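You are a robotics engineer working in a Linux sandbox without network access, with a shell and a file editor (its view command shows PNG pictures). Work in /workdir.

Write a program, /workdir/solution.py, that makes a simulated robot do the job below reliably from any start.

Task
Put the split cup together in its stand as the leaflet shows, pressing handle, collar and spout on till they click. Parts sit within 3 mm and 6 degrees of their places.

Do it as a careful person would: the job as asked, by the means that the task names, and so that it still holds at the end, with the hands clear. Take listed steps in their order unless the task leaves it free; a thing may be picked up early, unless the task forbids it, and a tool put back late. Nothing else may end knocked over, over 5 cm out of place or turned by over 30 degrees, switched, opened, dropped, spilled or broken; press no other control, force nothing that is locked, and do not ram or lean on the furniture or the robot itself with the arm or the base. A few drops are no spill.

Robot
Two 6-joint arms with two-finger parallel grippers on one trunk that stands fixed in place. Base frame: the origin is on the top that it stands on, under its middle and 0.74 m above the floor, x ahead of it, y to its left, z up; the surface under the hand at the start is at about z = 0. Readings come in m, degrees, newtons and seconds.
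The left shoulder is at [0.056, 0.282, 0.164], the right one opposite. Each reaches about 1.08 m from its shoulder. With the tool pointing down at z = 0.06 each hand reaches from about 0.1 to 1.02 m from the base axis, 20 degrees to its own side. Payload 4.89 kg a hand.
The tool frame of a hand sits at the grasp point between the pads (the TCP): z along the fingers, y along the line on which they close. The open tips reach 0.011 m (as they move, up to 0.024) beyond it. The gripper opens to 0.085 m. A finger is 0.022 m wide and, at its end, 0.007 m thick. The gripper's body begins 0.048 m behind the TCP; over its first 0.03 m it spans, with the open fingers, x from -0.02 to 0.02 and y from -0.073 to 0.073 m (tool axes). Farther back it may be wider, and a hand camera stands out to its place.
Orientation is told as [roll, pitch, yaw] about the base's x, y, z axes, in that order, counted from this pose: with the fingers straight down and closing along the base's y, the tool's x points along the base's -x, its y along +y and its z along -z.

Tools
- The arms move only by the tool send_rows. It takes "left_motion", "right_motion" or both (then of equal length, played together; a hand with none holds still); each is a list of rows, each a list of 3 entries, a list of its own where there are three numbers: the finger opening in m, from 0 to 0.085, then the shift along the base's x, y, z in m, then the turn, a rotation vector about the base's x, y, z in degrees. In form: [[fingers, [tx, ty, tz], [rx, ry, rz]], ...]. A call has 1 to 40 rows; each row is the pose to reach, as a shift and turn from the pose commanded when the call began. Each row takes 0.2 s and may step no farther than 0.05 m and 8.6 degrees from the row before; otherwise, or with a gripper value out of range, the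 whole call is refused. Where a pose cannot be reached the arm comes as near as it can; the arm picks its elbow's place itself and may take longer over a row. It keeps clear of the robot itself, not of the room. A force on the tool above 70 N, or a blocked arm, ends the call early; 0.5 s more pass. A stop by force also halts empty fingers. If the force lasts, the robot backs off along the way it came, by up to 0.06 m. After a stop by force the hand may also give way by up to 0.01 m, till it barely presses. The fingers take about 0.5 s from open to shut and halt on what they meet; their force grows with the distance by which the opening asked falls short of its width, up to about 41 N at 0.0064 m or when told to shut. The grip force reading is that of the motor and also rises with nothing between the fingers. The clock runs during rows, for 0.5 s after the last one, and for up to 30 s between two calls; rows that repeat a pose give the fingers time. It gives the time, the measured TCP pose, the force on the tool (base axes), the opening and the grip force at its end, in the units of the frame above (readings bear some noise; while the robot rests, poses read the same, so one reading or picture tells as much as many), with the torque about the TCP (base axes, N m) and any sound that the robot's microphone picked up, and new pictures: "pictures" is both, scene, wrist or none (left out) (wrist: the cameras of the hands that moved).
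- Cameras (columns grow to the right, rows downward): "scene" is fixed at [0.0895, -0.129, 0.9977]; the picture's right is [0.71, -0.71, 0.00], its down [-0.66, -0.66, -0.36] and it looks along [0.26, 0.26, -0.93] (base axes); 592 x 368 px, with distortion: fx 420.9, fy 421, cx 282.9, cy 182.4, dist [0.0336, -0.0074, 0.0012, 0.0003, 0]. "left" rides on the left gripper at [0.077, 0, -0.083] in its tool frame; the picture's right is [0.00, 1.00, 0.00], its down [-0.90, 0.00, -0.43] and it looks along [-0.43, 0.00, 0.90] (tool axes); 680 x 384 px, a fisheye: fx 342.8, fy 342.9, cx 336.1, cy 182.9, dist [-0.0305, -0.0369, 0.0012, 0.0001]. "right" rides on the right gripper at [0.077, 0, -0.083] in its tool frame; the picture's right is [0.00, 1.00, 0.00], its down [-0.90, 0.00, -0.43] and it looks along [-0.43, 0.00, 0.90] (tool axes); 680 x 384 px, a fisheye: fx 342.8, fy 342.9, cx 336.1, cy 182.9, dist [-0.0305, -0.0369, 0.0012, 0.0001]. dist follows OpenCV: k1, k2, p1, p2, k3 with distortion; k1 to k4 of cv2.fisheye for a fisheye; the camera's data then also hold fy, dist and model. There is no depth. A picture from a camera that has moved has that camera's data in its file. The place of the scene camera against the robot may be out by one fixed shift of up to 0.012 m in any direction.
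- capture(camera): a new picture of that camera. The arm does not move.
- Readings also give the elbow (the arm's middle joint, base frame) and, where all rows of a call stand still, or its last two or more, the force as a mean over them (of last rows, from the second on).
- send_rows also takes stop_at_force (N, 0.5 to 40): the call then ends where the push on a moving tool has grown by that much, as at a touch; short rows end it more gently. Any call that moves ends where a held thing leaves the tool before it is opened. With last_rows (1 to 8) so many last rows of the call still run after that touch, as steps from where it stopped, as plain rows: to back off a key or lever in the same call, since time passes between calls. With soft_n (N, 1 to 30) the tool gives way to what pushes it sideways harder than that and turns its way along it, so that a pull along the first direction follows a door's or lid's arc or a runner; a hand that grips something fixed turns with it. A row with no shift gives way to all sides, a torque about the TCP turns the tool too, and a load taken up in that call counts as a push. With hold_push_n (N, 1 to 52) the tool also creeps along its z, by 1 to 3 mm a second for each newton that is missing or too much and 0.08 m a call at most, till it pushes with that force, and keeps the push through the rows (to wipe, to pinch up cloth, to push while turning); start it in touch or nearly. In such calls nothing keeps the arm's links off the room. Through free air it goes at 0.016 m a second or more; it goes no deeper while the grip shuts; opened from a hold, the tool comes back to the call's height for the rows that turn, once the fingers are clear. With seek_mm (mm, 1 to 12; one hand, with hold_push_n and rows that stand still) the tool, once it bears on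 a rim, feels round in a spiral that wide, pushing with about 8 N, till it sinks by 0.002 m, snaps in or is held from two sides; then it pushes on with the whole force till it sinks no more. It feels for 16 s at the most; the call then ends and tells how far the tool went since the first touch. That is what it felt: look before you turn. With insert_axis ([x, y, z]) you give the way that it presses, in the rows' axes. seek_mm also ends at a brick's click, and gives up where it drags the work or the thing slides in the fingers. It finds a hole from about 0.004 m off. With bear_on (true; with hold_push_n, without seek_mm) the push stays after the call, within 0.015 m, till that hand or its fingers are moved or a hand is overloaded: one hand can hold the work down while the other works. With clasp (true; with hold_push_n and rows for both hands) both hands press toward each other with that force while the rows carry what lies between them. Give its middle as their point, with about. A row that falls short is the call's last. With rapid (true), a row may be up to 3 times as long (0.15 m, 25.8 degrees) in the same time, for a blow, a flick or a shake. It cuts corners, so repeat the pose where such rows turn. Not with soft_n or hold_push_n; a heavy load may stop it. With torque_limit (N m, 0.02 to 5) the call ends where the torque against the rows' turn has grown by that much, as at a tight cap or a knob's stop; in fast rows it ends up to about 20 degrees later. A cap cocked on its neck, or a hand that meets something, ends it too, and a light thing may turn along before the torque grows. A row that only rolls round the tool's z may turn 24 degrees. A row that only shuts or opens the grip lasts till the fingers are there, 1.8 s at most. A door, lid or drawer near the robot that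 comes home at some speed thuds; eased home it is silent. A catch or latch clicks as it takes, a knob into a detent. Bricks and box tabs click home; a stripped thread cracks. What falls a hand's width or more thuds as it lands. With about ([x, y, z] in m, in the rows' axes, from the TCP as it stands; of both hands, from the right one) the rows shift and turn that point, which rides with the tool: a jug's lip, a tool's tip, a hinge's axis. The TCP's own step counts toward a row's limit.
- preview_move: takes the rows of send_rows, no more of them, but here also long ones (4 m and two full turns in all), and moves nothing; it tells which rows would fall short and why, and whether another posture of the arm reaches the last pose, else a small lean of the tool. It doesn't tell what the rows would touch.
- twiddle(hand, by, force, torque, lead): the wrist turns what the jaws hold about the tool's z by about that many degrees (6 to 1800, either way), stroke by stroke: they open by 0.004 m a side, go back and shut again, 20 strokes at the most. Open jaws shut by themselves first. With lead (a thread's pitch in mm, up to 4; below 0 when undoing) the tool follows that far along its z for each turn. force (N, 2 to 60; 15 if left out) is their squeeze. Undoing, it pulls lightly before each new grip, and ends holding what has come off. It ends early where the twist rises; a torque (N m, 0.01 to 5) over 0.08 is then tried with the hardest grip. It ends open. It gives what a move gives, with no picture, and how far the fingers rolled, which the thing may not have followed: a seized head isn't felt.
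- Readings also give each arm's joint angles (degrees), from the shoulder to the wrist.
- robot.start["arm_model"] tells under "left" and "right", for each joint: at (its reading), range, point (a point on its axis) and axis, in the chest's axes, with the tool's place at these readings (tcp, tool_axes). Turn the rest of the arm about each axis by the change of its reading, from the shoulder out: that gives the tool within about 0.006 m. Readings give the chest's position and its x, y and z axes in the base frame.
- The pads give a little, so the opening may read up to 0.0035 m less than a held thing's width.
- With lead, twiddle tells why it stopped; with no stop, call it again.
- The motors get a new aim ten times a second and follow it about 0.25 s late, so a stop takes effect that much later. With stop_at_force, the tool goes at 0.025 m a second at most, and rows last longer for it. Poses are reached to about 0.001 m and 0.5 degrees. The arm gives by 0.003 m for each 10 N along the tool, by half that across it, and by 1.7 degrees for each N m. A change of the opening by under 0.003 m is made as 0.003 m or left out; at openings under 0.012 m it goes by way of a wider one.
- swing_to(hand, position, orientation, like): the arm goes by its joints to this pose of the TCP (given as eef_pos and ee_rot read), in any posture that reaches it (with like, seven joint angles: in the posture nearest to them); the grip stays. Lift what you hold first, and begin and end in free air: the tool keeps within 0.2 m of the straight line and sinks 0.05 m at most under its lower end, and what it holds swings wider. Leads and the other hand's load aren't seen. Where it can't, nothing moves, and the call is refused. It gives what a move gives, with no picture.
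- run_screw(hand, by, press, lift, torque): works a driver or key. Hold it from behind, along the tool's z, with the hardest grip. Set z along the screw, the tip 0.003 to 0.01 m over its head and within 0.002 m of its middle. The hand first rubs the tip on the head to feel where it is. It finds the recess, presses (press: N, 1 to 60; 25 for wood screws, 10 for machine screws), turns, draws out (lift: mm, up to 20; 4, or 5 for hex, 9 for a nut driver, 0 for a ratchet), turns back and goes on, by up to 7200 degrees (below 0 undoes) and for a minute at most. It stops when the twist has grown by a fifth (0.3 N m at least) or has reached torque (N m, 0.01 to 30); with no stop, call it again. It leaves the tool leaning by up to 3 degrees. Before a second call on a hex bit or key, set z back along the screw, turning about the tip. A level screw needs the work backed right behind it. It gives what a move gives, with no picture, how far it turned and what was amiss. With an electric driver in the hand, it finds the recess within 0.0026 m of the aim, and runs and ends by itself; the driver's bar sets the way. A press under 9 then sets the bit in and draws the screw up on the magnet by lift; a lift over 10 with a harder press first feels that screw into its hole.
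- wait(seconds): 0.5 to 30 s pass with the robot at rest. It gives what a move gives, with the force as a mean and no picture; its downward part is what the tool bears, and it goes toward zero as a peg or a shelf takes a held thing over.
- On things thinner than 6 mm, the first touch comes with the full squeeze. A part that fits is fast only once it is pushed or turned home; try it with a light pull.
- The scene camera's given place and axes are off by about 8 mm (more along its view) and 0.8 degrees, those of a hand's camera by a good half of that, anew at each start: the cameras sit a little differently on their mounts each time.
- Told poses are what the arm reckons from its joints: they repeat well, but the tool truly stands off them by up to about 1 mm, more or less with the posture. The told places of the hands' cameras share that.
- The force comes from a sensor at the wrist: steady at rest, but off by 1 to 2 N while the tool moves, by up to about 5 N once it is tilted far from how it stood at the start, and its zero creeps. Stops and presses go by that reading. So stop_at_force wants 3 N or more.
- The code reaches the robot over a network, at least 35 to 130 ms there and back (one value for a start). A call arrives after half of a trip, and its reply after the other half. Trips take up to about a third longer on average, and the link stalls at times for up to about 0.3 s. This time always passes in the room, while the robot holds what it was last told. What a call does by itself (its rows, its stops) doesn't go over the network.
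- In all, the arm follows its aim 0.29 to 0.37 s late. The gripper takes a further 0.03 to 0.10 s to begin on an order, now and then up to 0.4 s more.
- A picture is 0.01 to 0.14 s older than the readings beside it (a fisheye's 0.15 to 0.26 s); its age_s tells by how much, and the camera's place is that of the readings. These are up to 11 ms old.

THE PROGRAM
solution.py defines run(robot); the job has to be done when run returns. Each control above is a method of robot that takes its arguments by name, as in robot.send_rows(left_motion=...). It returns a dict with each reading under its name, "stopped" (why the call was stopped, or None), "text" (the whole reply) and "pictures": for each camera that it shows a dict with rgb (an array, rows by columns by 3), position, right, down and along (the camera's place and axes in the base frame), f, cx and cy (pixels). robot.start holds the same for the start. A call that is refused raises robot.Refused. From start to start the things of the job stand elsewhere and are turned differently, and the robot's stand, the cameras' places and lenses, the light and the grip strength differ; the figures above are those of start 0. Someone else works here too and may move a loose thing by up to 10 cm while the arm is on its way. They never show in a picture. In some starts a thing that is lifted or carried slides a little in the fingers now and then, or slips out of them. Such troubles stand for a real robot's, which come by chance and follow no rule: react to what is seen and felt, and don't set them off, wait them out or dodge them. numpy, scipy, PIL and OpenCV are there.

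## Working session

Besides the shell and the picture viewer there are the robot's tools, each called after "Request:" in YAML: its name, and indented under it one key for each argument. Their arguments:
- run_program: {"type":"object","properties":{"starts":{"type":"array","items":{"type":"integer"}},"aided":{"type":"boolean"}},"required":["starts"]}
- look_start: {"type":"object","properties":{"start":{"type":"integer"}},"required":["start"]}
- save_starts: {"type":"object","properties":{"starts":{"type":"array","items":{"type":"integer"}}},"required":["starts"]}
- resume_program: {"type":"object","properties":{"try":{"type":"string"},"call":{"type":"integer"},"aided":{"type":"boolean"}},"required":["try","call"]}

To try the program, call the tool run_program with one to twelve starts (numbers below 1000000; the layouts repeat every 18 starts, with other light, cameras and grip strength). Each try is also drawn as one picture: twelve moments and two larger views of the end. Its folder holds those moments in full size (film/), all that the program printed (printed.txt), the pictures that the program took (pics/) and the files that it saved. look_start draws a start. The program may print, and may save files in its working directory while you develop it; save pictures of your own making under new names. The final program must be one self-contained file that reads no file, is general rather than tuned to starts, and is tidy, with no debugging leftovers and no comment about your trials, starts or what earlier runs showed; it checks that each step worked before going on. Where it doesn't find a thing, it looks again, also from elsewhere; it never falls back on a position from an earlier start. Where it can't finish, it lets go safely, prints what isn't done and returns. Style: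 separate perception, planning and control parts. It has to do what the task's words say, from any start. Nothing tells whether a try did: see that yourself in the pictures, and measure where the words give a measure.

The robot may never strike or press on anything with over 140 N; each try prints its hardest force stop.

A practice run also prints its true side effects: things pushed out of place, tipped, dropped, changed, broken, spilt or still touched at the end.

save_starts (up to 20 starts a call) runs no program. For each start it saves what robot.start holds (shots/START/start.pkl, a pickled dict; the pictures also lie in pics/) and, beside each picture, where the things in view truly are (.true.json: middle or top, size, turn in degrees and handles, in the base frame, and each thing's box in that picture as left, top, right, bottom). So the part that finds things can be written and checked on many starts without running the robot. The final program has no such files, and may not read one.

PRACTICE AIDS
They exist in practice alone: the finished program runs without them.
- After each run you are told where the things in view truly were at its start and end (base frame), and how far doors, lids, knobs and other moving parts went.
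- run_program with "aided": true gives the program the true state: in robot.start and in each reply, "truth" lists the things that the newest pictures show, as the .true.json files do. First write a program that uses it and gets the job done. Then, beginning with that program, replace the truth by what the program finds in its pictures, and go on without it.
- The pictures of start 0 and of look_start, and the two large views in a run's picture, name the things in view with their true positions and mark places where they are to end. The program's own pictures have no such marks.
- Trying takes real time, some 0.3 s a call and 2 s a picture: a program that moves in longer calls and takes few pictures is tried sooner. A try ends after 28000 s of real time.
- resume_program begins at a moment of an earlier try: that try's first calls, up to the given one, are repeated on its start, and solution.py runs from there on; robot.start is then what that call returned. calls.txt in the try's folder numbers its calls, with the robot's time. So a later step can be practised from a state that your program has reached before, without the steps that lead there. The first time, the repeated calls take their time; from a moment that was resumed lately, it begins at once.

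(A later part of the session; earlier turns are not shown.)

```bash
cd /workdir && cat src/40_scene.py src/50_arm.py src/55_grasps.py
```

```text
# ======================================================================================
# Perception, part 3: what is known of the scene
# ======================================================================================

KIT = ("cup", "collar", "handle", "spout", "lid", "long divider", "medium divider", "medium divider",
       "short divider", "short divider")


def swaying(views, scale=2):
    return [view.sway.expect(scale * np.array(SWAY)) for view in views]


def best_start(kind, hand, poses, views, others, spread, frame):
    """Fits a part from each of the poses and returns the pose that the pictures bear out best. The first is favoured."""
    trials = [Body(kind, pose, hand).expect(spread, frame) for pose in poses]
    for trial in trials:
        fit(views, [trial], others, COARSE)
    merits = [merit(views, trial, others) for trial in trials]
    merits[0] *= 1.1
    return trials[int(np.argmax(merits))].pose


class Scene:
    """The stand and what is fixed with it, the loose parts, the fitted ones and the one in a hand."""

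    def __init__(self):
        self.stand = self.held = self.last_seen = None
        self.fixtures, self.loose, self.fitted = [], [], []

    def bodies(self, without=None):
        return [body for body in (*self.fixtures, *self.loose, *self.fitted) if body is not without]

    def in_sight(self, *without):
        """All that can hide something in a picture."""
        return [body for body in (*self.bodies(), self.held) if body not in (None, *without) and body.kind != "room"]

    def load(self, hand):
        return self.held if self.held and self.held.hand == hand else None

    def mate(self, kind):
        return next(body for body in (self.stand, *self.fitted) if body.kind == kind)

    def inside(self, points):
        """Whether points lie over the part of the table where the kit can be."""
        if self.stand is None:
            return (points[..., 0] > 0.05) & (points[..., 0] < 0.65) & (np.abs(points[..., 1]) < 0.6)
        local = carry(inverse(self.stand.pose), points)
        return (np.abs(local[..., 0] - 0.03) < 0.58) & (local[..., 1] > -0.4) & (local[..., 1] < 0.21)

    def anchor(self, stand):
        self.stand, self.last_seen = stand.expect(None), stand.middle
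        self.fixtures = [stand, Body("board", stand.pose), Body("room", stand.pose)]

    def missing(self):
        known = Counter(body.kind for body in (*self.loose, *self.fitted, self.held) if body)
        return list((Counter(KIT) - known).elements())

    def find_missing(self, views, tumbled=False):
        for kind in self.missing():
            part = search(kind, views, self.in_sight(), self.inside, tumbled)
            if part is not None:
                part.views = [view for view in views if shows(view, part, self.in_sight())]
                self.loose.append(part)

    def forget(self, part, where):
        self.loose, self.fitted = ([body for body in group if body is not part] for group in (self.loose, self.fitted))
        self.held, self.last_seen = None if part is self.held else self.held, where

    def track(self, part, view):
        """Brings a part at rest up to date from a new picture. Returns whether the picture bears it out."""
        others = self.in_sight(part, self.held)
        trial = Body(part.kind, part.pose).expect_resting(1.5, 2, 2.5, 1)
        fit([view], [trial], others, FINE)
        if trial.support < 0.4 or not shows(view, trial, others):
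            return False
        earlier = [old for old in part.views[-3:] if shows(old, trial, others)]
        part.pose, part.views = trial.pose, earlier + [view]
        fit(part.views, [part.expect_resting(2, 3, 3, 1.5)], others, FINE, swaying(earlier, 1))
        return True

    def gauge_held(self, views, mate=None, afresh=False):
        """Measures the held part, and the part that takes it, against the stand. Returns whether it was seen.

        Afresh, it also tries the poses into which the part may have slid in the fingers.
        """
        held, spread, pads = self.held, (1.5, 4, 1.5, 3, 1, 3), shift(z=15 * MM)
        if afresh:
            slid = [shift(z=drop * MM) @ pads @ turn(Y, angle) @ inverse(pads) @ held.pose
                    for drop in (0, 7) for angle in (0, -9, 9, -20, 20, -33, 33)]
            held.pose = best_start(held.kind, held.hand, slid, views, self.in_sight(held), spread, pads)
        bodies = [held.expect(spread, pads)] + ([self.stand] if mate else [])
        if mate not in (None, self.stand):
            bodies.append(mate.expect_resting(0.15, 1.2, 1, 0.3, mate.seat))
        fit(views, bodies, self.in_sight(*bodies), COARSE, swaying(views) if mate else [])
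        return held.support > 0.4 and held.evidence > 15

    def gauge_placed(self, part, views, heights):
        """Measures a part that was let go over its seat, at about one of these heights. Returns whether it was seen."""
        starts = [moved(part.seat, height * Z) for height in heights]
        part.pose = best_start(part.kind, None, starts, views, self.in_sight(part), (2, 2, 2, 1.5, 1.5, 4), pose_of(part.middle))
        others = self.in_sight(part, self.stand)
        fit(views, [part.expect_resting(2, 2, 1.5, 4), self.stand], others, FINE, swaying(views))
        return part.support > 0.3 and part.evidence > 15 and agreement(views, part, others).get(part.shape.colour, 0) > 0.3


# ======================================================================================
# Planning, part 1: the arms' kinematics and bulk
# ======================================================================================

HANDS = ("left", "right")
OTHER = {"left": "right", "right": "left"}
WIDE = 0.085


class Arm:
    """One arm, built from the model that the robot tells. Its links are chains of balls."""

    def __init__(self, model, chest):
        self.real = [k for k, axis in enumerate(model["axis"]) if np.any(axis)]
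        self.at = np.array(model["at"])[self.real]
        self.low, self.high = np.array(model["range"])[self.real].T + [[5], [-5]]
        self.points = carry(chest, np.array(model["point"])[self.real])
        self.axes = unit(np.array(model["axis"])[self.real]) @ chest[:3, :3].T
        self.tool_at = chest @ pose_of(model["tcp"], Rotation.from_matrix(np.transpose(model["tool_axes"])).as_matrix())
        self.screws = np.zeros((6, 4, 4))
        self.screws[:, :3, :3] = np.cross(self.axes[:, None], np.eye(3)).transpose(0, 2, 1)
        self.screws[:, :3, 3] = -np.cross(self.axes, self.points)
        self.link, self.centres, self.radii = self.bulk()

    def bulk(self):
        base, shoulder, elbow, wrist, roll, _ = self.points
        out, pitch, hand = unit(shoulder - base), unit(roll - wrist), self.tool_at[:3, 2]
        cross = roll + self.axes[4] * (self.axes[4] @ (self.tool_at[:3, 3] - roll))
        upper_end = elbow + out * (out @ (shoulder - elbow))
        chains = [
            (0, base - 0.13 * Z, base, 0.078), (1, base, base + 0.17 * out, 0.08), (1, shoulder, upper_end, 0.05),
            (1, elbow, upper_end + 0.02 * out, 0.068), (2, elbow, wrist, 0.045), (2, wrist - 0.035 * pitch, wrist, 0.048),
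            (3, wrist, roll, 0.045), (3, roll - 0.3 * (cross - roll), roll, 0.048), (4, roll, cross, 0.045),
            (4, cross - 0.03 * hand, cross, 0.048), (5, cross, cross + 0.08 * hand, 0.043)]
        balls = [(link, centre, radius) for link, start, end, radius in chains
                 for centre in np.linspace(start, end, int(np.linalg.norm(end - start) / (0.6 * radius)) + 2)]
        hand_balls = [((0, 0, -0.125), 0.048), ((0.08, 0, -0.1), 0.028), ((-0.04, 0, -0.1), 0.03),
                      *[((0, side * y, z), radius) for side in (-1, 1)
                        for y, z, radius in ((0.045, -0.07, 0.04), (0.04, -0.03, 0.035), (0.025, 0.005, 0.03))]]
        balls += [(6, carry(self.tool_at, centre), radius) for centre, radius in hand_balls]
        return (np.array(column) for column in zip(*balls))

    def frames(self, joints):
        """How each link has moved from the posture in which the model was told."""
        angles = ((joints - self.at) * DEG)[:, None, None]
        steps = np.eye(4) + np.sin(angles) * self.screws + (1 - np.cos(angles)) * (self.screws @ self.screws)
        return np.array(list(itertools.accumulate(steps, np.matmul)))

    def tool(self, joints):
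        return self.frames(joints)[5] @ self.tool_at

    def balls(self, joints):
        frames = self.frames(joints)[np.minimum(self.link, 5)]
        return np.einsum("nij,nj->ni", frames[:, :3, :3], self.centres) + frames[:, :3, 3]

    def first_guess(self, pose):
        """The starting posture, swung toward the pose and with the hand rolled as it asks."""
        joints = self.at.copy()
        here, there = (carry(p, -0.24 * Z) - self.points[0] for p in (self.tool_at, pose))
        aside = (self.points[4] - self.points[0]) @ self.axes[1]
        slant = [np.arcsin(np.clip(aside / np.hypot(*v[:2]), -1, 1)) / DEG for v in (here, there)]
        joints[0] += wrap(heading(there) - slant[1] - heading(here) + slant[0]) * self.axes[0, 2]
        axes = self.tool(joints)[:3, :3].T @ pose[:3, :3]
        roll = np.arctan2(axes[1, 0] - axes[0, 1], axes[0, 0] + axes[1, 1]) / DEG
        joints[5] += roll * np.sign(self.axes[5] @ self.tool_at[:3, 2])
        return joints

    def solve(self, pose, near=None):
        """Joint angles that reach the pose, continuing from near if given; None if there are none."""
        joints = self.first_guess(pose) if near is None else near.copy()
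        for _ in range(25):
            frames = self.frames(joints)
            tool = frames[5] @ self.tool_at
            error = np.r_[pose[:3, 3] - tool[:3, 3], 0.15 * np.cross(tool[:3, :3].T, pose[:3, :3].T).sum(0)]
            if np.linalg.norm(error) < 0.05 * MM:
                if near is None:
                    joints[5] = wrap(joints[5])
                return joints if np.all((joints > self.low) & (joints < self.high)) and 15 < joints[4] < 165 else None
            axes = np.einsum("nij,nj->ni", frames[:, :3, :3], self.axes)
            points = np.einsum("nij,nj->ni", frames[:, :3, :3], self.points) + frames[:, :3, 3]
            jacobian = np.hstack([np.cross(axes, tool[:3, 3] - points), 0.3 * axes]).T
            step = jacobian.T @ np.linalg.solve(jacobian @ jacobian.T + 1e-4 * np.eye(6), error) / DEG
            joints += step * min(1, 25 / np.abs(step).max())
        return None

    def folds_into_itself(self, centres):
        inner, outer = self.link <= 1, self.link >= 3
        gaps = cdist(centres[inner], centres[outer]) - self.radii[inner, None] - self.radii[outer]
        forearm, hand = self.link == 2, self.link == 6
        return gaps.min() < 0 or (cdist(centres[forearm], centres[hand]) - self.radii[forearm, None] - self.radii[hand]).min() < 0


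# ======================================================================================
# Planning, part 2: the leaflet's steps, and the ways to hold and press each part
# ======================================================================================

@dataclass
class Step:
    kind: str
    mate: str               # what takes the part
    seats: list             # where it may end in the mate's frame; all of them look the same
    entry: float            # the height over its seat at which it first meets what takes it
    let_go: float = 0.0     # the height from which it slides home by itself
    clicks: bool = False


def groove(kind, offset):
    """A divider's step. It fits either way round and either way up."""
    flips = (np.eye(4), shift(z=75 * MM) @ turn(X, 180))
    seats = [shift(0, offset * MM, 4 * MM) @ turn(Z, yaw) @ flip for yaw in (0, 180) for flip in flips]
    return Step(kind, "cup", seats, 76 * MM, let_go=20 * MM)


def any_yaw(height):
    return [shift(z=height * MM) @ turn(Z, yaw) for yaw in range(0, 360, 30)]


LEAFLET = [
    Step("cup", "stand", [np.eye(4)], 20 * MM),
    groove("long divider", 0),
    groove("medium divider", 13), groove("medium divider", -13),
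    groove("short divider", 26), groove("short divider", -26),
    Step("handle", "cup", [shift(56 * MM, 0, 36 * MM)], 24 * MM, clicks=True),
    Step("collar", "cup", any_yaw(72), 8 * MM, clicks=True),
    Step("spout", "cup", [shift(-56.3 * MM, 0, 36 * MM)], 28 * MM, clicks=True),
    Step("lid", "collar", any_yaw(9), 7 * MM),
]


@dataclass(eq=False)
class Grasp:
    pose: np.ndarray        # the tool in the part's frame
    width: float
    opening: float
    cost: float = 0.0


ALL_ROUND = range(0, 360, 15)


def pinches(point, across, approach, width, depths, leans=(0,), cost=0.0, spare=9):
    """Grasps at a point, in mm, with the tips this far beyond it. The camera may be on either side."""
    grasps = []
    for depth, lean, side in itertools.product(depths, leans, (1, -1)):
        along, closing = turn(across, lean)[:3, :3] @ unit(approach), side * unit(across)
        origin = np.array(point) * MM + along * (depth * MM - fingertip(width * MM))
        pose = pose_of(origin, np.column_stack([np.cross(closing, along), closing, along]))
        grasps.append(Grasp(pose, width * MM, min((width + spare) * MM, WIDE), cost + (depths[0] - depth) / 20))
    return grasps


def radial(angle):
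    return turn(Z, angle)[:3, 0]


def grasps_of(kind):
    """Batches of grasps; those that hold the part best cost least."""
    fan = (0, -15, 15, -30, 30, -45, 45)
    if kind == "cup":
        for side in (1, -1):
            yield pinches((0, side * 40.9, 70), Y, -Z, 4.7, [10], fan)
        for x, width in ((57, 20), (-57, 16)):
            yield pinches((x, 0, 46), Y, -Z, width, [7], ALL_ROUND, 0.5)
        yield pinches((-57, 0, 46), Z, X, 28, [7], ALL_ROUND, 0.5)
        yield pinches((57, 0, 30.3), Z, X, 59.5, [7], ALL_ROUND, 0.5)
        yield pinches((56, 0, 10), Y, Z, 6, [8], fan, 0.5)
    elif kind == "handle":
        for z in (-3, -10):
            yield pinches((44.45, 0, z), X, -Z, 14.5, [6, 3, 0, -2.5], ALL_ROUND, abs(z) / 40)
            yield pinches((44.45, 0, z), Y, -Z, 17.2, [5], ALL_ROUND, 0.1)
        for x in (21, 15, 27):
            yield pinches((x, 0, 29), Z, X, 10, [6, 3, 0, -2.5], ALL_ROUND, abs(x - 21) / 40)
            yield pinches((x, 0, 29), Y, -Z, 18, [6], ALL_ROUND, 0.1)
    elif kind == "collar":
        for angle in range(0, 360, 30):
            yield pinches(40.4 * radial(angle) + 12 * Z, radial(angle), -Z, 15, [3.5], fan[:3])
            yield pinches(40.4 * radial(angle) + 8 * Z, radial(angle), Z, 15, [6], fan[:3], 0.2)
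            yield pinches(41 * radial(angle) + 8 * Z, Z, -radial(angle), 16, [6], fan[:5], 0.5)
    elif kind == "spout":
        for side in (1, -1):
            yield pinches((2, side * 14.9, 62.5), (-0.204, side * 0.979, 0), -Z, 3, [3.2], fan[:3])
        yield pinches((0, 0, 36), X, Y, 14, [6, 3, 0], ALL_ROUND, 0.5)
        yield pinches((0, 0, 36), Y, X, 15.4, [6, 3, 0], ALL_ROUND, 0.5)
    elif kind == "lid":
        for angle in range(0, 180, 30):
            yield pinches((0, 0, 28), radial(angle), -Z, 23.4, [10, 5], ALL_ROUND, spare=14)
            yield pinches((0, 0, 8.5), radial(angle), Z, 78.2, [5, 2], fan[:3], 0.5)
        for angle in range(0, 360, 30):
            yield pinches(29 * radial(angle) + 5 * Z, Z, -radial(angle), 10, [6], cost=0.5)
    else:
        length = 2 * SHAPES[kind].high[0] / MM
        for side in (1, -1):
            yield pinches((0, 0, 37.5 + side * 29.5), Y, -side * Z, 3, [8], fan)
            yield pinches((side * (length / 2 - 8), 0, 37.5), Y, -side * X, 3, [8], fan, 0.3)
            for across, width in ((X, length), (Z, 75)):
                for aside in (0, 15, -15):
                    yield pinches(37.5 * Z + aside * np.cross(across, Y), across, side * Y, width, [2.2],
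                                  cost=0.5 + abs(aside) / 100, spare=14)


def clear_of_part(kind, grasp):
    gripper = gripper_shape(grasp.opening)
    return SHAPES[kind].clearance(carry(grasp.pose, gripper.skin), np.zeros(len(gripper.skin)), 2 * MM) > 1.5 * MM


@functools.lru_cache(maxsize=None)
def usable_grasps(kind):
    return [grasp for batch in grasps_of(kind) for grasp in batch if clear_of_part(kind, grasp)]


def presses_of(kind):
    """Ways to set the fingertips on top of a seated part."""
    if kind == "collar":
        return [press for angle in range(0, 180, 30) for press in pinches((0, 0, 16), radial(angle), -Z, 72, [0], spare=0)]
    if kind == "spout":
        return pinches((4, 0, 67.3), Y, -Z, 21, [0], spare=0)
    top = (3.5, 0, 34) if kind == "handle" else (0, 0, SHAPES[kind].high[2] / MM)
    return [] if kind == "cup" else [press for across in (X, Y) for press in pinches(top, across, -Z, 0, [0], spare=0)]
```

```bash
cd /workdir && cat src/60_planner.py src/70_control.py
```

```text
# ======================================================================================
# Planning, part 3: postures, routes, grasps and viewpoints that keep clear of things
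# ======================================================================================

STANDOFF, LIFT, HOVER, CRUISE = 50 * MM, 45 * MM, 6 * MM, 0.13
HORIZON, MOST_LEAN = 15 * MM, 65


def backed_off(tool, distance=STANDOFF):
    return tool @ shift(z=-distance)


def raised(pose, height):
    return moved(pose, height * Z)


def lean_of(tool):
    return angle_between(tool[:3, 2], -Z)


def camera_pose(target, azimuth, slant, distance, offset=0):
    """A camera that sees the target along a line this far from the vertical, offset degrees toward the fingers."""
    level = turn(Z, azimuth)
    sight = (level @ turn(Y, -slant))[:3, :3] @ -Z
    axes = (level @ turn(Y, offset - slant))[:3, :3] @ np.column_stack([Y, X, -Z])
    return pose_of(target - distance * sight, axes)


def hand_bodies(tool, gap, load=None):
    """A gripper at this pose and what it holds, as bodies in the base frame."""
    return [Body("gripper", tool, shape=gripper_shape(gap))] + ([Body(load.kind, tool @ load.pose)] if load else [])


def clearances(movers, bodies, horizon=HORIZON):
    """For each body, how far the movers are from it, if that is under the horizon."""
    least = np.full(len(bodies), horizon)
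    for mover, (k, body) in itertools.product(movers, enumerate(bodies)):
        local, shape = inverse(body.pose) @ mover.pose, mover.shape
        if body.shape.clearance(carry(local, [shape.middle]), np.array([shape.radius]), horizon) < horizon:
            least[k] = body.shape.clearance(carry(local, shape.skin), np.zeros(len(shape.skin)), least[k])
    return least


@dataclass
class Handover:
    """The giver holds the part at this pose, and the other hand takes it with this grasp."""
    pose: np.ndarray
    grasp: Grasp


class Planner:
    def __init__(self, driver, scene, cameras):
        self.driver, self.scene, self.cameras, self.arms = driver, scene, cameras, driver.arms

    # ---- postures ----

    def arms_are_apart(self, hand, joints, other_joints, close=False):
        """Whether the two arms keep off each other. If close, the grippers are left to a finer test."""
        arm, other = self.arms[hand], self.arms[OTHER[hand]]
        gaps = cdist(arm.balls(joints), other.balls(other_joints)) - arm.radii[:, None] - other.radii
        return gaps[~(close & (arm.link == 6)[:, None] & (other.link == 6))].min() > 12 * MM

    def arm_is_clear(self, hand, joints, bodies):
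        """Whether the links keep off the bodies and each other."""
        arm = self.arms[hand]
        centres, links = arm.balls(joints), (arm.link > 0) & (arm.link < 6)
        return not arm.folds_into_itself(centres) and all(
            body.shape.clearance(carry(inverse(body.pose), centres[links]), arm.radii[links], MM) > 0 for body in bodies)

    def posture(self, hand, tool, gap, bodies, margin, near=None):
        """Joint angles that put the tool there with the margin all round the gripper, or None."""
        joints = self.arms[hand].solve(tool, near)
        if (joints is None or not self.arm_is_clear(hand, joints, bodies)
                or np.any(clearances(hand_bodies(tool, gap), bodies, 2 * margin) < margin)):
            return None
        return joints

    def parking(self, hand):
        """A posture in front of the arm's own shoulder."""
        arm = self.arms[hand]
        return arm.solve(pose_of((arm.points[0, 0] + 0.36, 0.68 * arm.points[0, 1], 0.27), np.diag([-1, 1, -1])))

    # ---- grasps ----

    def can_grasp(self, hand, grasp, pose, bodies, lift=LIFT):
        """Whether the hand can come to this grasp of a part so placed, and raise it or lower it there."""
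        tool = pose @ grasp.pose
        joints = self.posture(hand, tool, grasp.opening, bodies, 1.2 * MM) if lean_of(tool) < MOST_LEAN else None
        return joints is not None and all(
            self.posture(hand, there, grasp.opening, bodies, 1.2 * MM, joints) is not None
            for there in (backed_off(tool), backed_off(tool, STANDOFF / 3), raised(tool, lift), raised(tool, lift / 3)))

    def awkwardness(self, hand, tool):
        """A cost for a leaning tool, a long reach and a wrist that is rolled far round."""
        to_base = (self.arms[hand].points[0] - tool[:3, 3]) * [1, 1, 0]
        return (lean_of(tool) / 45) ** 2 + 3 * np.linalg.norm(to_base) + (angle_between(tool[:3, 0], to_base) / 180) ** 2

    def options(self, hands, grasps, poses):
        """Tuples of cost, hand, grasp and pose for holding a part at one of the poses, cheapest first."""
        return sorted(((grasp.cost + self.awkwardness(hand, pose @ grasp.pose), hand, grasp, pose)
                       for hand, grasp, pose in itertools.product(hands, grasps, poses)
                       if lean_of(pose @ grasp.pose) < MOST_LEAN), key=lambda option: option[0])

    def can_fit(self, hand, grasp, step, seat, bodies):
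        return self.can_grasp(hand, grasp, raised(seat, step.let_go), bodies, step.entry - step.let_go + 15 * MM)

    def seat_for(self, hand, grasp, step, seats, bodies, pose):
        """The best of the seats to which the hand can bring the part from this pose with this grasp, or None."""
        options = sorted(self.options([hand], [grasp], seats), key=lambda o: o[0] + apart(o[3], pose)[1] / 120)
        return next((seat for *_, seat in options if self.can_fit(hand, grasp, step, seat, bodies)), None)

    def choose_grasp(self, part, step, seats, spurned):
        """The hand and grasp that can fit the part or, failing that, pass it to the other hand. None if there is none."""
        bodies = self.scene.bodies(part)
        picks = [(cost + spurned[hand, grasp], hand, grasp)
                 for cost, hand, grasp, _ in self.options(HANDS, usable_grasps(part.kind), [part.pose])]
        picks.sort(key=lambda pick: pick[0])
        can_pick = functools.lru_cache(maxsize=None)(lambda hand, grasp: self.can_grasp(hand, grasp, part.pose, bodies))
        direct = [(cost + onward + apart(part.pose, seat)[1] / 120, hand, grasp, seat) for cost, hand, grasp in picks
                  for onward, _, _, seat in self.options([hand], [grasp], seats)]
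        for _, hand, grasp, seat in sorted(direct, key=lambda option: option[0]):
            if can_pick(hand, grasp) and self.can_fit(hand, grasp, step, seat, bodies):
                return hand, grasp
        feasible = ((hand, grasp) for _, hand, grasp in picks if can_pick(hand, grasp))
        return next(((hand, grasp) for hand, grasp in itertools.islice(feasible, 12)
                     if next(self.handovers(hand, grasp, part.kind, step, seats, bodies), None)), None)

    def handovers(self, giver, hold, kind, step, seats, bodies):
        """Yields ways for the other hand to take the part in mid-air with a grasp that can fit it."""
        taker = OTHER[giver]
        giving = [Body("gripper", pose, shape=gripper_shape(gap))
                  for pose, gap in ((hold.pose, hold.width), (hold.pose, hold.opening), (backed_off(hold.pose, 15 * MM), hold.opening))]
        tried = set()
        for _, _, grasp, seat in self.options([taker], usable_grasps(kind), seats):
            taking = [body for back in (0, 15 * MM) for body in hand_bodies(backed_off(grasp.pose, back), grasp.opening)]
            if (grasp in tried or angle_between(grasp.pose[:3, 2], hold.pose[:3, 2]) < 55
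                    or clearances(taking, giving).min() < 6 * MM or not self.can_fit(taker, grasp, step, seat, bodies)):
                continue
            tried.add(grasp)
            for pose in self.meetings(giver, hold, grasp):
                tools = {giver: pose @ hold.pose, taker: pose @ grasp.pose}
                joints = {hand: self.posture(hand, tools[hand], WIDE, bodies, 20 * MM) for hand in HANDS}
                if (all(joints[hand] is not None and self.arms[hand].solve(backed_off(tools[hand]), joints[hand]) is not None
                        for hand in HANDS) and self.arms_are_apart(giver, joints[giver], joints[taker], close=True)):
                    yield Handover(pose, grasp)
                    break

    def meetings(self, giver, hold, grasp):
        """Poses of a part high over the board at which each hand comes to it from its own side."""
        ways = hold.pose[:3, 2], grasp.pose[:3, 2]
        across = unit(ways[0] - ways[1])
        onward = ways[0] + ways[1] + 0.05 * np.cross(across, hold.pose[:3, 1])
        sideways = -np.sign(self.arms[giver].points[0, 1]) * Y
        axes = Rotation.align_vectors([sideways, -Z], [across, unit(onward)], weights=[np.inf, 1])[0].as_matrix()
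        for pitch, roll, x, yaw in itertools.product((-20, -50, 10), (0, 20, -20), (0.36, 0.44), (0, 25, -25)):
            yield shift(x, 0, 0.26) @ turn(Z, yaw) @ turn(Y, pitch) @ turn(X, roll) @ pose_of(axes=axes)

    # ---- routes ----

    def climb(self, hand, joints, gap, load, height):
        """Postures that raise the tool till all that it carries is above the height; None if it can't."""
        arm = self.arms[hand]
        tool, path = arm.tool(joints), [joints]
        rise = height - min(carry(body.pose, body.shape.corners)[:, 2].min() for body in hand_bodies(tool, gap, load))
        for level in np.linspace(0, rise, int(rise / (15 * MM)) + 2)[1:] if rise > 0 else ():
            path.append(arm.solve(raised(tool, level), path[-1]))
            if path[-1] is None:
                return None
        return path

    @staticmethod
    def swing(postures):
        """Close-set postures on straight lines in joint space through these."""
        path = []
        for a, b in zip(postures, postures[1:]):
            count = int(np.abs(b - a) @ [0.7, 0.7, 0.6, 0.3, 0.3, 0.15] / 1.5) + 1
            path += [a + (b - a) * (k + 1) / count for k in range(count)]
        return path

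    def route(self, hand, goal):
        """Tool poses on a clear way to the goal posture, over the top of things; None if there is none."""
        driver, arm, other = self.driver, self.arms[hand], OTHER[hand]
        start, other_joints = driver.joints(hand), driver.joints(other)
        gap, load = max(driver.gap(hand), driver.opening[hand]), self.scene.load(hand)
        bodies = self.scene.bodies() + hand_bodies(driver.tool(other), driver.gap(other), self.scene.load(other))

        def room(joints):
            return clearances(hand_bodies(arm.tool(joints), gap, load), bodies)

        def links_clear(joints):
            return self.arm_is_clear(hand, joints, bodies) and self.arms_are_apart(hand, joints, other_joints, close=True)

        if room(goal).min() < 0 or not links_clear(goal):
            return None
        margins = np.minimum(room(start), room(goal))
        margins, grace = np.minimum(0.7 * margins, margins - MM), 0 if links_clear(start) else 5
        distance, angle = apart(arm.tool(start), arm.tool(goal))
        heights = (0,) * int(distance < 0.04 and angle < 20) + (CRUISE, CRUISE + 0.04, CRUISE + 0.1)
        behind = [arm.solve(backed_off(arm.tool(joints), 0.08), joints) for joints in (start, goal)]
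        behind = [joints for joints in behind if joints is not None]
        for via, height in itertools.product(([], behind, [self.parking(hand)]), heights):
            up, down = (self.climb(hand, joints, gap, load, height) for joints in (start, goal))
            if up and down:
                path = up[1:] + self.swing([up[-1], *via, down[-1]]) + down[-2::-1]
                if all(np.all(room(joints) >= margins) and (k < grace or links_clear(joints)) for k, joints in enumerate(path)):
                    return [arm.tool(joints) for joints in path]
        return None

    # ---- viewpoints ----

    def lookout(self, hand, target, azimuth, slant, distance, offset=0):
        """A clear posture for such a look at the target, or None."""
        tool = camera_pose(target, azimuth, slant, distance, offset) @ inverse(self.cameras[hand].pose)
        return self.posture(hand, tool, WIDE, self.scene.bodies(), 20 * MM)

    def watching(self, hand, tools, gap, shape, pose):
        """Postures from which the hand sees a part that the other hand works on at these tool poses, best first."""
        worker, now = OTHER[hand], self.driver.joints(hand)
        working = [joints for joints in (self.arms[worker].solve(tool) for tool in tools) if joints is not None]
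        points = carry(pose, shape.flesh[:60])
        target, first_eye = points.mean(0), (tools[0] @ self.cameras[worker].pose)[:3, 3]
        placed = [(shape, pose), (gripper_shape(gap), tools[0]), *[(body.shape, body.pose) for body in self.scene.bodies()]]

        def worth(joints):
            camera = self.arms[hand].tool(joints) @ self.cameras[hand].pose
            eye = camera[:3, 3]
            if angle_between(camera[:3, 2], target - eye) > 20:
                return -1
            seen = np.mean(cast(eye, unit(points - eye), placed)[3] == 0)
            crossing = abs(np.sin((heading(eye - target) - heading(first_eye - target)) * DEG))
            return (seen * (0.4 + 0.6 * min(crossing, 0.8)) * (0.25 / np.linalg.norm(eye - target)) ** 0.5
                    - np.abs(joints - now).sum() / 3000 + 0.1 * (joints is now))

        ahead = heading(target - self.arms[hand].points[0])
        options = [self.lookout(hand, target, ahead + swing, slant, distance, 6)
                   for swing in range(-100, 101, 20) for slant in (45, 60) for distance in (0.24, 0.3)]
        options = [joints for joints in options + [now] if joints is not None
                   and all(self.arms_are_apart(hand, joints, other) for other in working)]
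        return sorted(options, key=worth, reverse=True)


# ======================================================================================
# Control: turning poses into rows, and reading the robot
# ======================================================================================

class Mishap(Exception):
    """A move went wrong in a way that a new look and a new plan may mend."""


class Stuck(Exception):
    """The job can't be carried further."""


class Driver:
    """Sends the moves. It counts the clicks heard, and keeps an estimate of each hand's commanded pose, its aim."""
    STEP, TURN = 35 * MM, 6.5

    def __init__(self, robot):
        self.robot, self.reading = robot, robot.start
        self.opening = {hand: min(self.gap(hand), WIDE) for hand in HANDS}
        self.aim = {hand: self.tool(hand) for hand in HANDS}
        self.gripping, self.clicks = set(), 0
        chest = pose_of(robot.start["chest position"], np.transpose(robot.start["chest axes"]))
        self.arms = {hand: Arm(robot.start["arm_model"][hand], chest) for hand in HANDS}

    def tool(self, hand):
        axes = Rotation.from_euler("xyz", self.reading[hand + "_ee_rot"], degrees=True).as_matrix()
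        return pose_of(self.reading[hand + "_eef_pos"], axes * [-1, 1, -1])

    def joints(self, hand):
        return np.array(self.reading[hand + "_joint angles"])[self.arms[hand].real]

    def gap(self, hand):
        return self.reading[hand + "_finger_gap"]

    def holds(self, hand):
        return hand in self.gripping and self.gap(hand) > 1.2 * MM

    def note(self, reading):
        self.reading = reading
        heard = [line for line in reading["text"].splitlines() if line.startswith("heard")]
        self.clicks += any("snap" in line or "click" in line for line in heard)

    def send(self, hand, poses, **options):
        """One call with a row for each pose. Returns why it was stopped, or None."""
        aim = self.aim[hand]
        rows = [[self.opening[hand], (pose[:3, 3] - aim[:3, 3]).tolist(),
                 Rotation.from_matrix(pose[:3, :3] @ aim[:3, :3].T).as_rotvec(degrees=True).tolist()] for pose in poses]
        try:
            self.note(self.robot.send_rows(**{hand + "_motion": rows}, **options))
        except self.robot.Refused as refusal:
            raise Mishap(f"a move was refused: {refusal}") from None
        distance, angle = apart(self.tool(hand), poses[-1])
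        followed = not self.reading["stopped"] and distance < 2 * MM and angle < 1.5
        self.aim[hand] = between(poses[-1], self.tool(hand), 0.35 if followed else 1)
        return self.reading["stopped"]

    def rows_along(self, hand, path, step):
        """Poses for the rows of a move along the path, which starts and ends gently."""
        path = [self.aim[hand], *path]
        lengths = np.cumsum([0] + [max(np.divide(apart(a, b), (step, self.TURN))) + 1e-6 for a, b in zip(path, path[1:])])
        count = int(lengths[-1]) + 3
        speeds = np.minimum(np.minimum(np.arange(1, count + 1), np.arange(count, 0, -1)), 2.5)
        speeds = np.r_[speeds[:count // 2], np.full(max(0, int(np.ceil(lengths[-1] - speeds.sum() / 2.5))), 2.5),
                       speeds[count // 2:]]
        marks = np.interp(np.cumsum(speeds) * lengths[-1] / speeds.sum(), lengths, np.arange(len(path)))
        return [between(path[int(m)], path[min(int(m) + 1, len(path) - 1)], m % 1) for m in marks]

    def follow(self, hand, path, step=STEP, **options):
        """Moves along the path in as few calls as the limits allow. Returns why it was stopped, or None."""
        rows = self.rows_along(hand, path, step)
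        while rows:
            count = len(list(itertools.takewhile(lambda pose: apart(self.aim[hand], pose)[1] < 120, rows[:38])))
            stopped = self.send(hand, rows[:count] + 2 * [rows[count - 1]], **options)
            if hand in self.gripping and not self.holds(hand):
                raise Mishap("the part slipped out of the fingers")
            if stopped:
                return stopped
            distance, angle = apart(self.tool(hand), rows[count - 1])
            if distance > 10 * MM or angle > 4:
                return "the arm fell short"
            rows = rows[count:]
        return None

    def move(self, hand, path, step=STEP):
        stopped = self.follow(hand, path, step)
        if stopped:
            raise Mishap(stopped)

    def back_off(self, hand, distance=STANDOFF):
        """Draws the empty hand back along its fingers; the robot may stop once as they come free."""
        goal = backed_off(self.aim[hand], distance)
        if self.follow(hand, [goal], 10 * MM):
            self.move(hand, [goal], 10 * MM)

    def trim(self, hand, tool, point):
        """Creeps on till the point, which rides with the tool, reads as where this tool pose puts it."""
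        self.move(hand, [tool], 4 * MM)
        for _ in range(4):
            error = carry(tool, point) - carry(self.tool(hand), point)
            if np.hypot(*error[:2]) < 0.25 * MM:
                return
            self.send(hand, 2 * [moved(self.aim[hand], 0.7 * error * [1, 1, 0])])

    def feel(self, hand, way, force, step=5 * MM):
        """Shifts the tool slowly by this vector. Returns whether it met something first."""
        stopped = self.follow(hand, [moved(self.aim[hand], way)], step, stop_at_force=force)
        if stopped and not any(word in stopped for word in ("force", "blocked")):
            raise Mishap(stopped)
        return bool(stopped)

    def fingers(self, hand, opening):
        self.opening[hand] = float(opening)
        self.gripping.discard(hand)
        self.send(hand, 3 * [self.aim[hand]])

    def grip(self, hand):
        self.fingers(hand, 0)
        self.gripping.add(hand)

    def push(self, hand, force):
        """Presses along the fingers with the force for a few seconds."""
        self.send(hand, 15 * [self.aim[hand]], hold_push_n=force)

    def pictures(self, hands):
        """Lets the arms come to rest, then takes these hands' pictures."""
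        self.note(self.robot.wait(seconds=0.5))
        return [np.asarray(self.robot.capture(camera=hand)["pictures"][hand]["rgb"]) for hand in hands]
```

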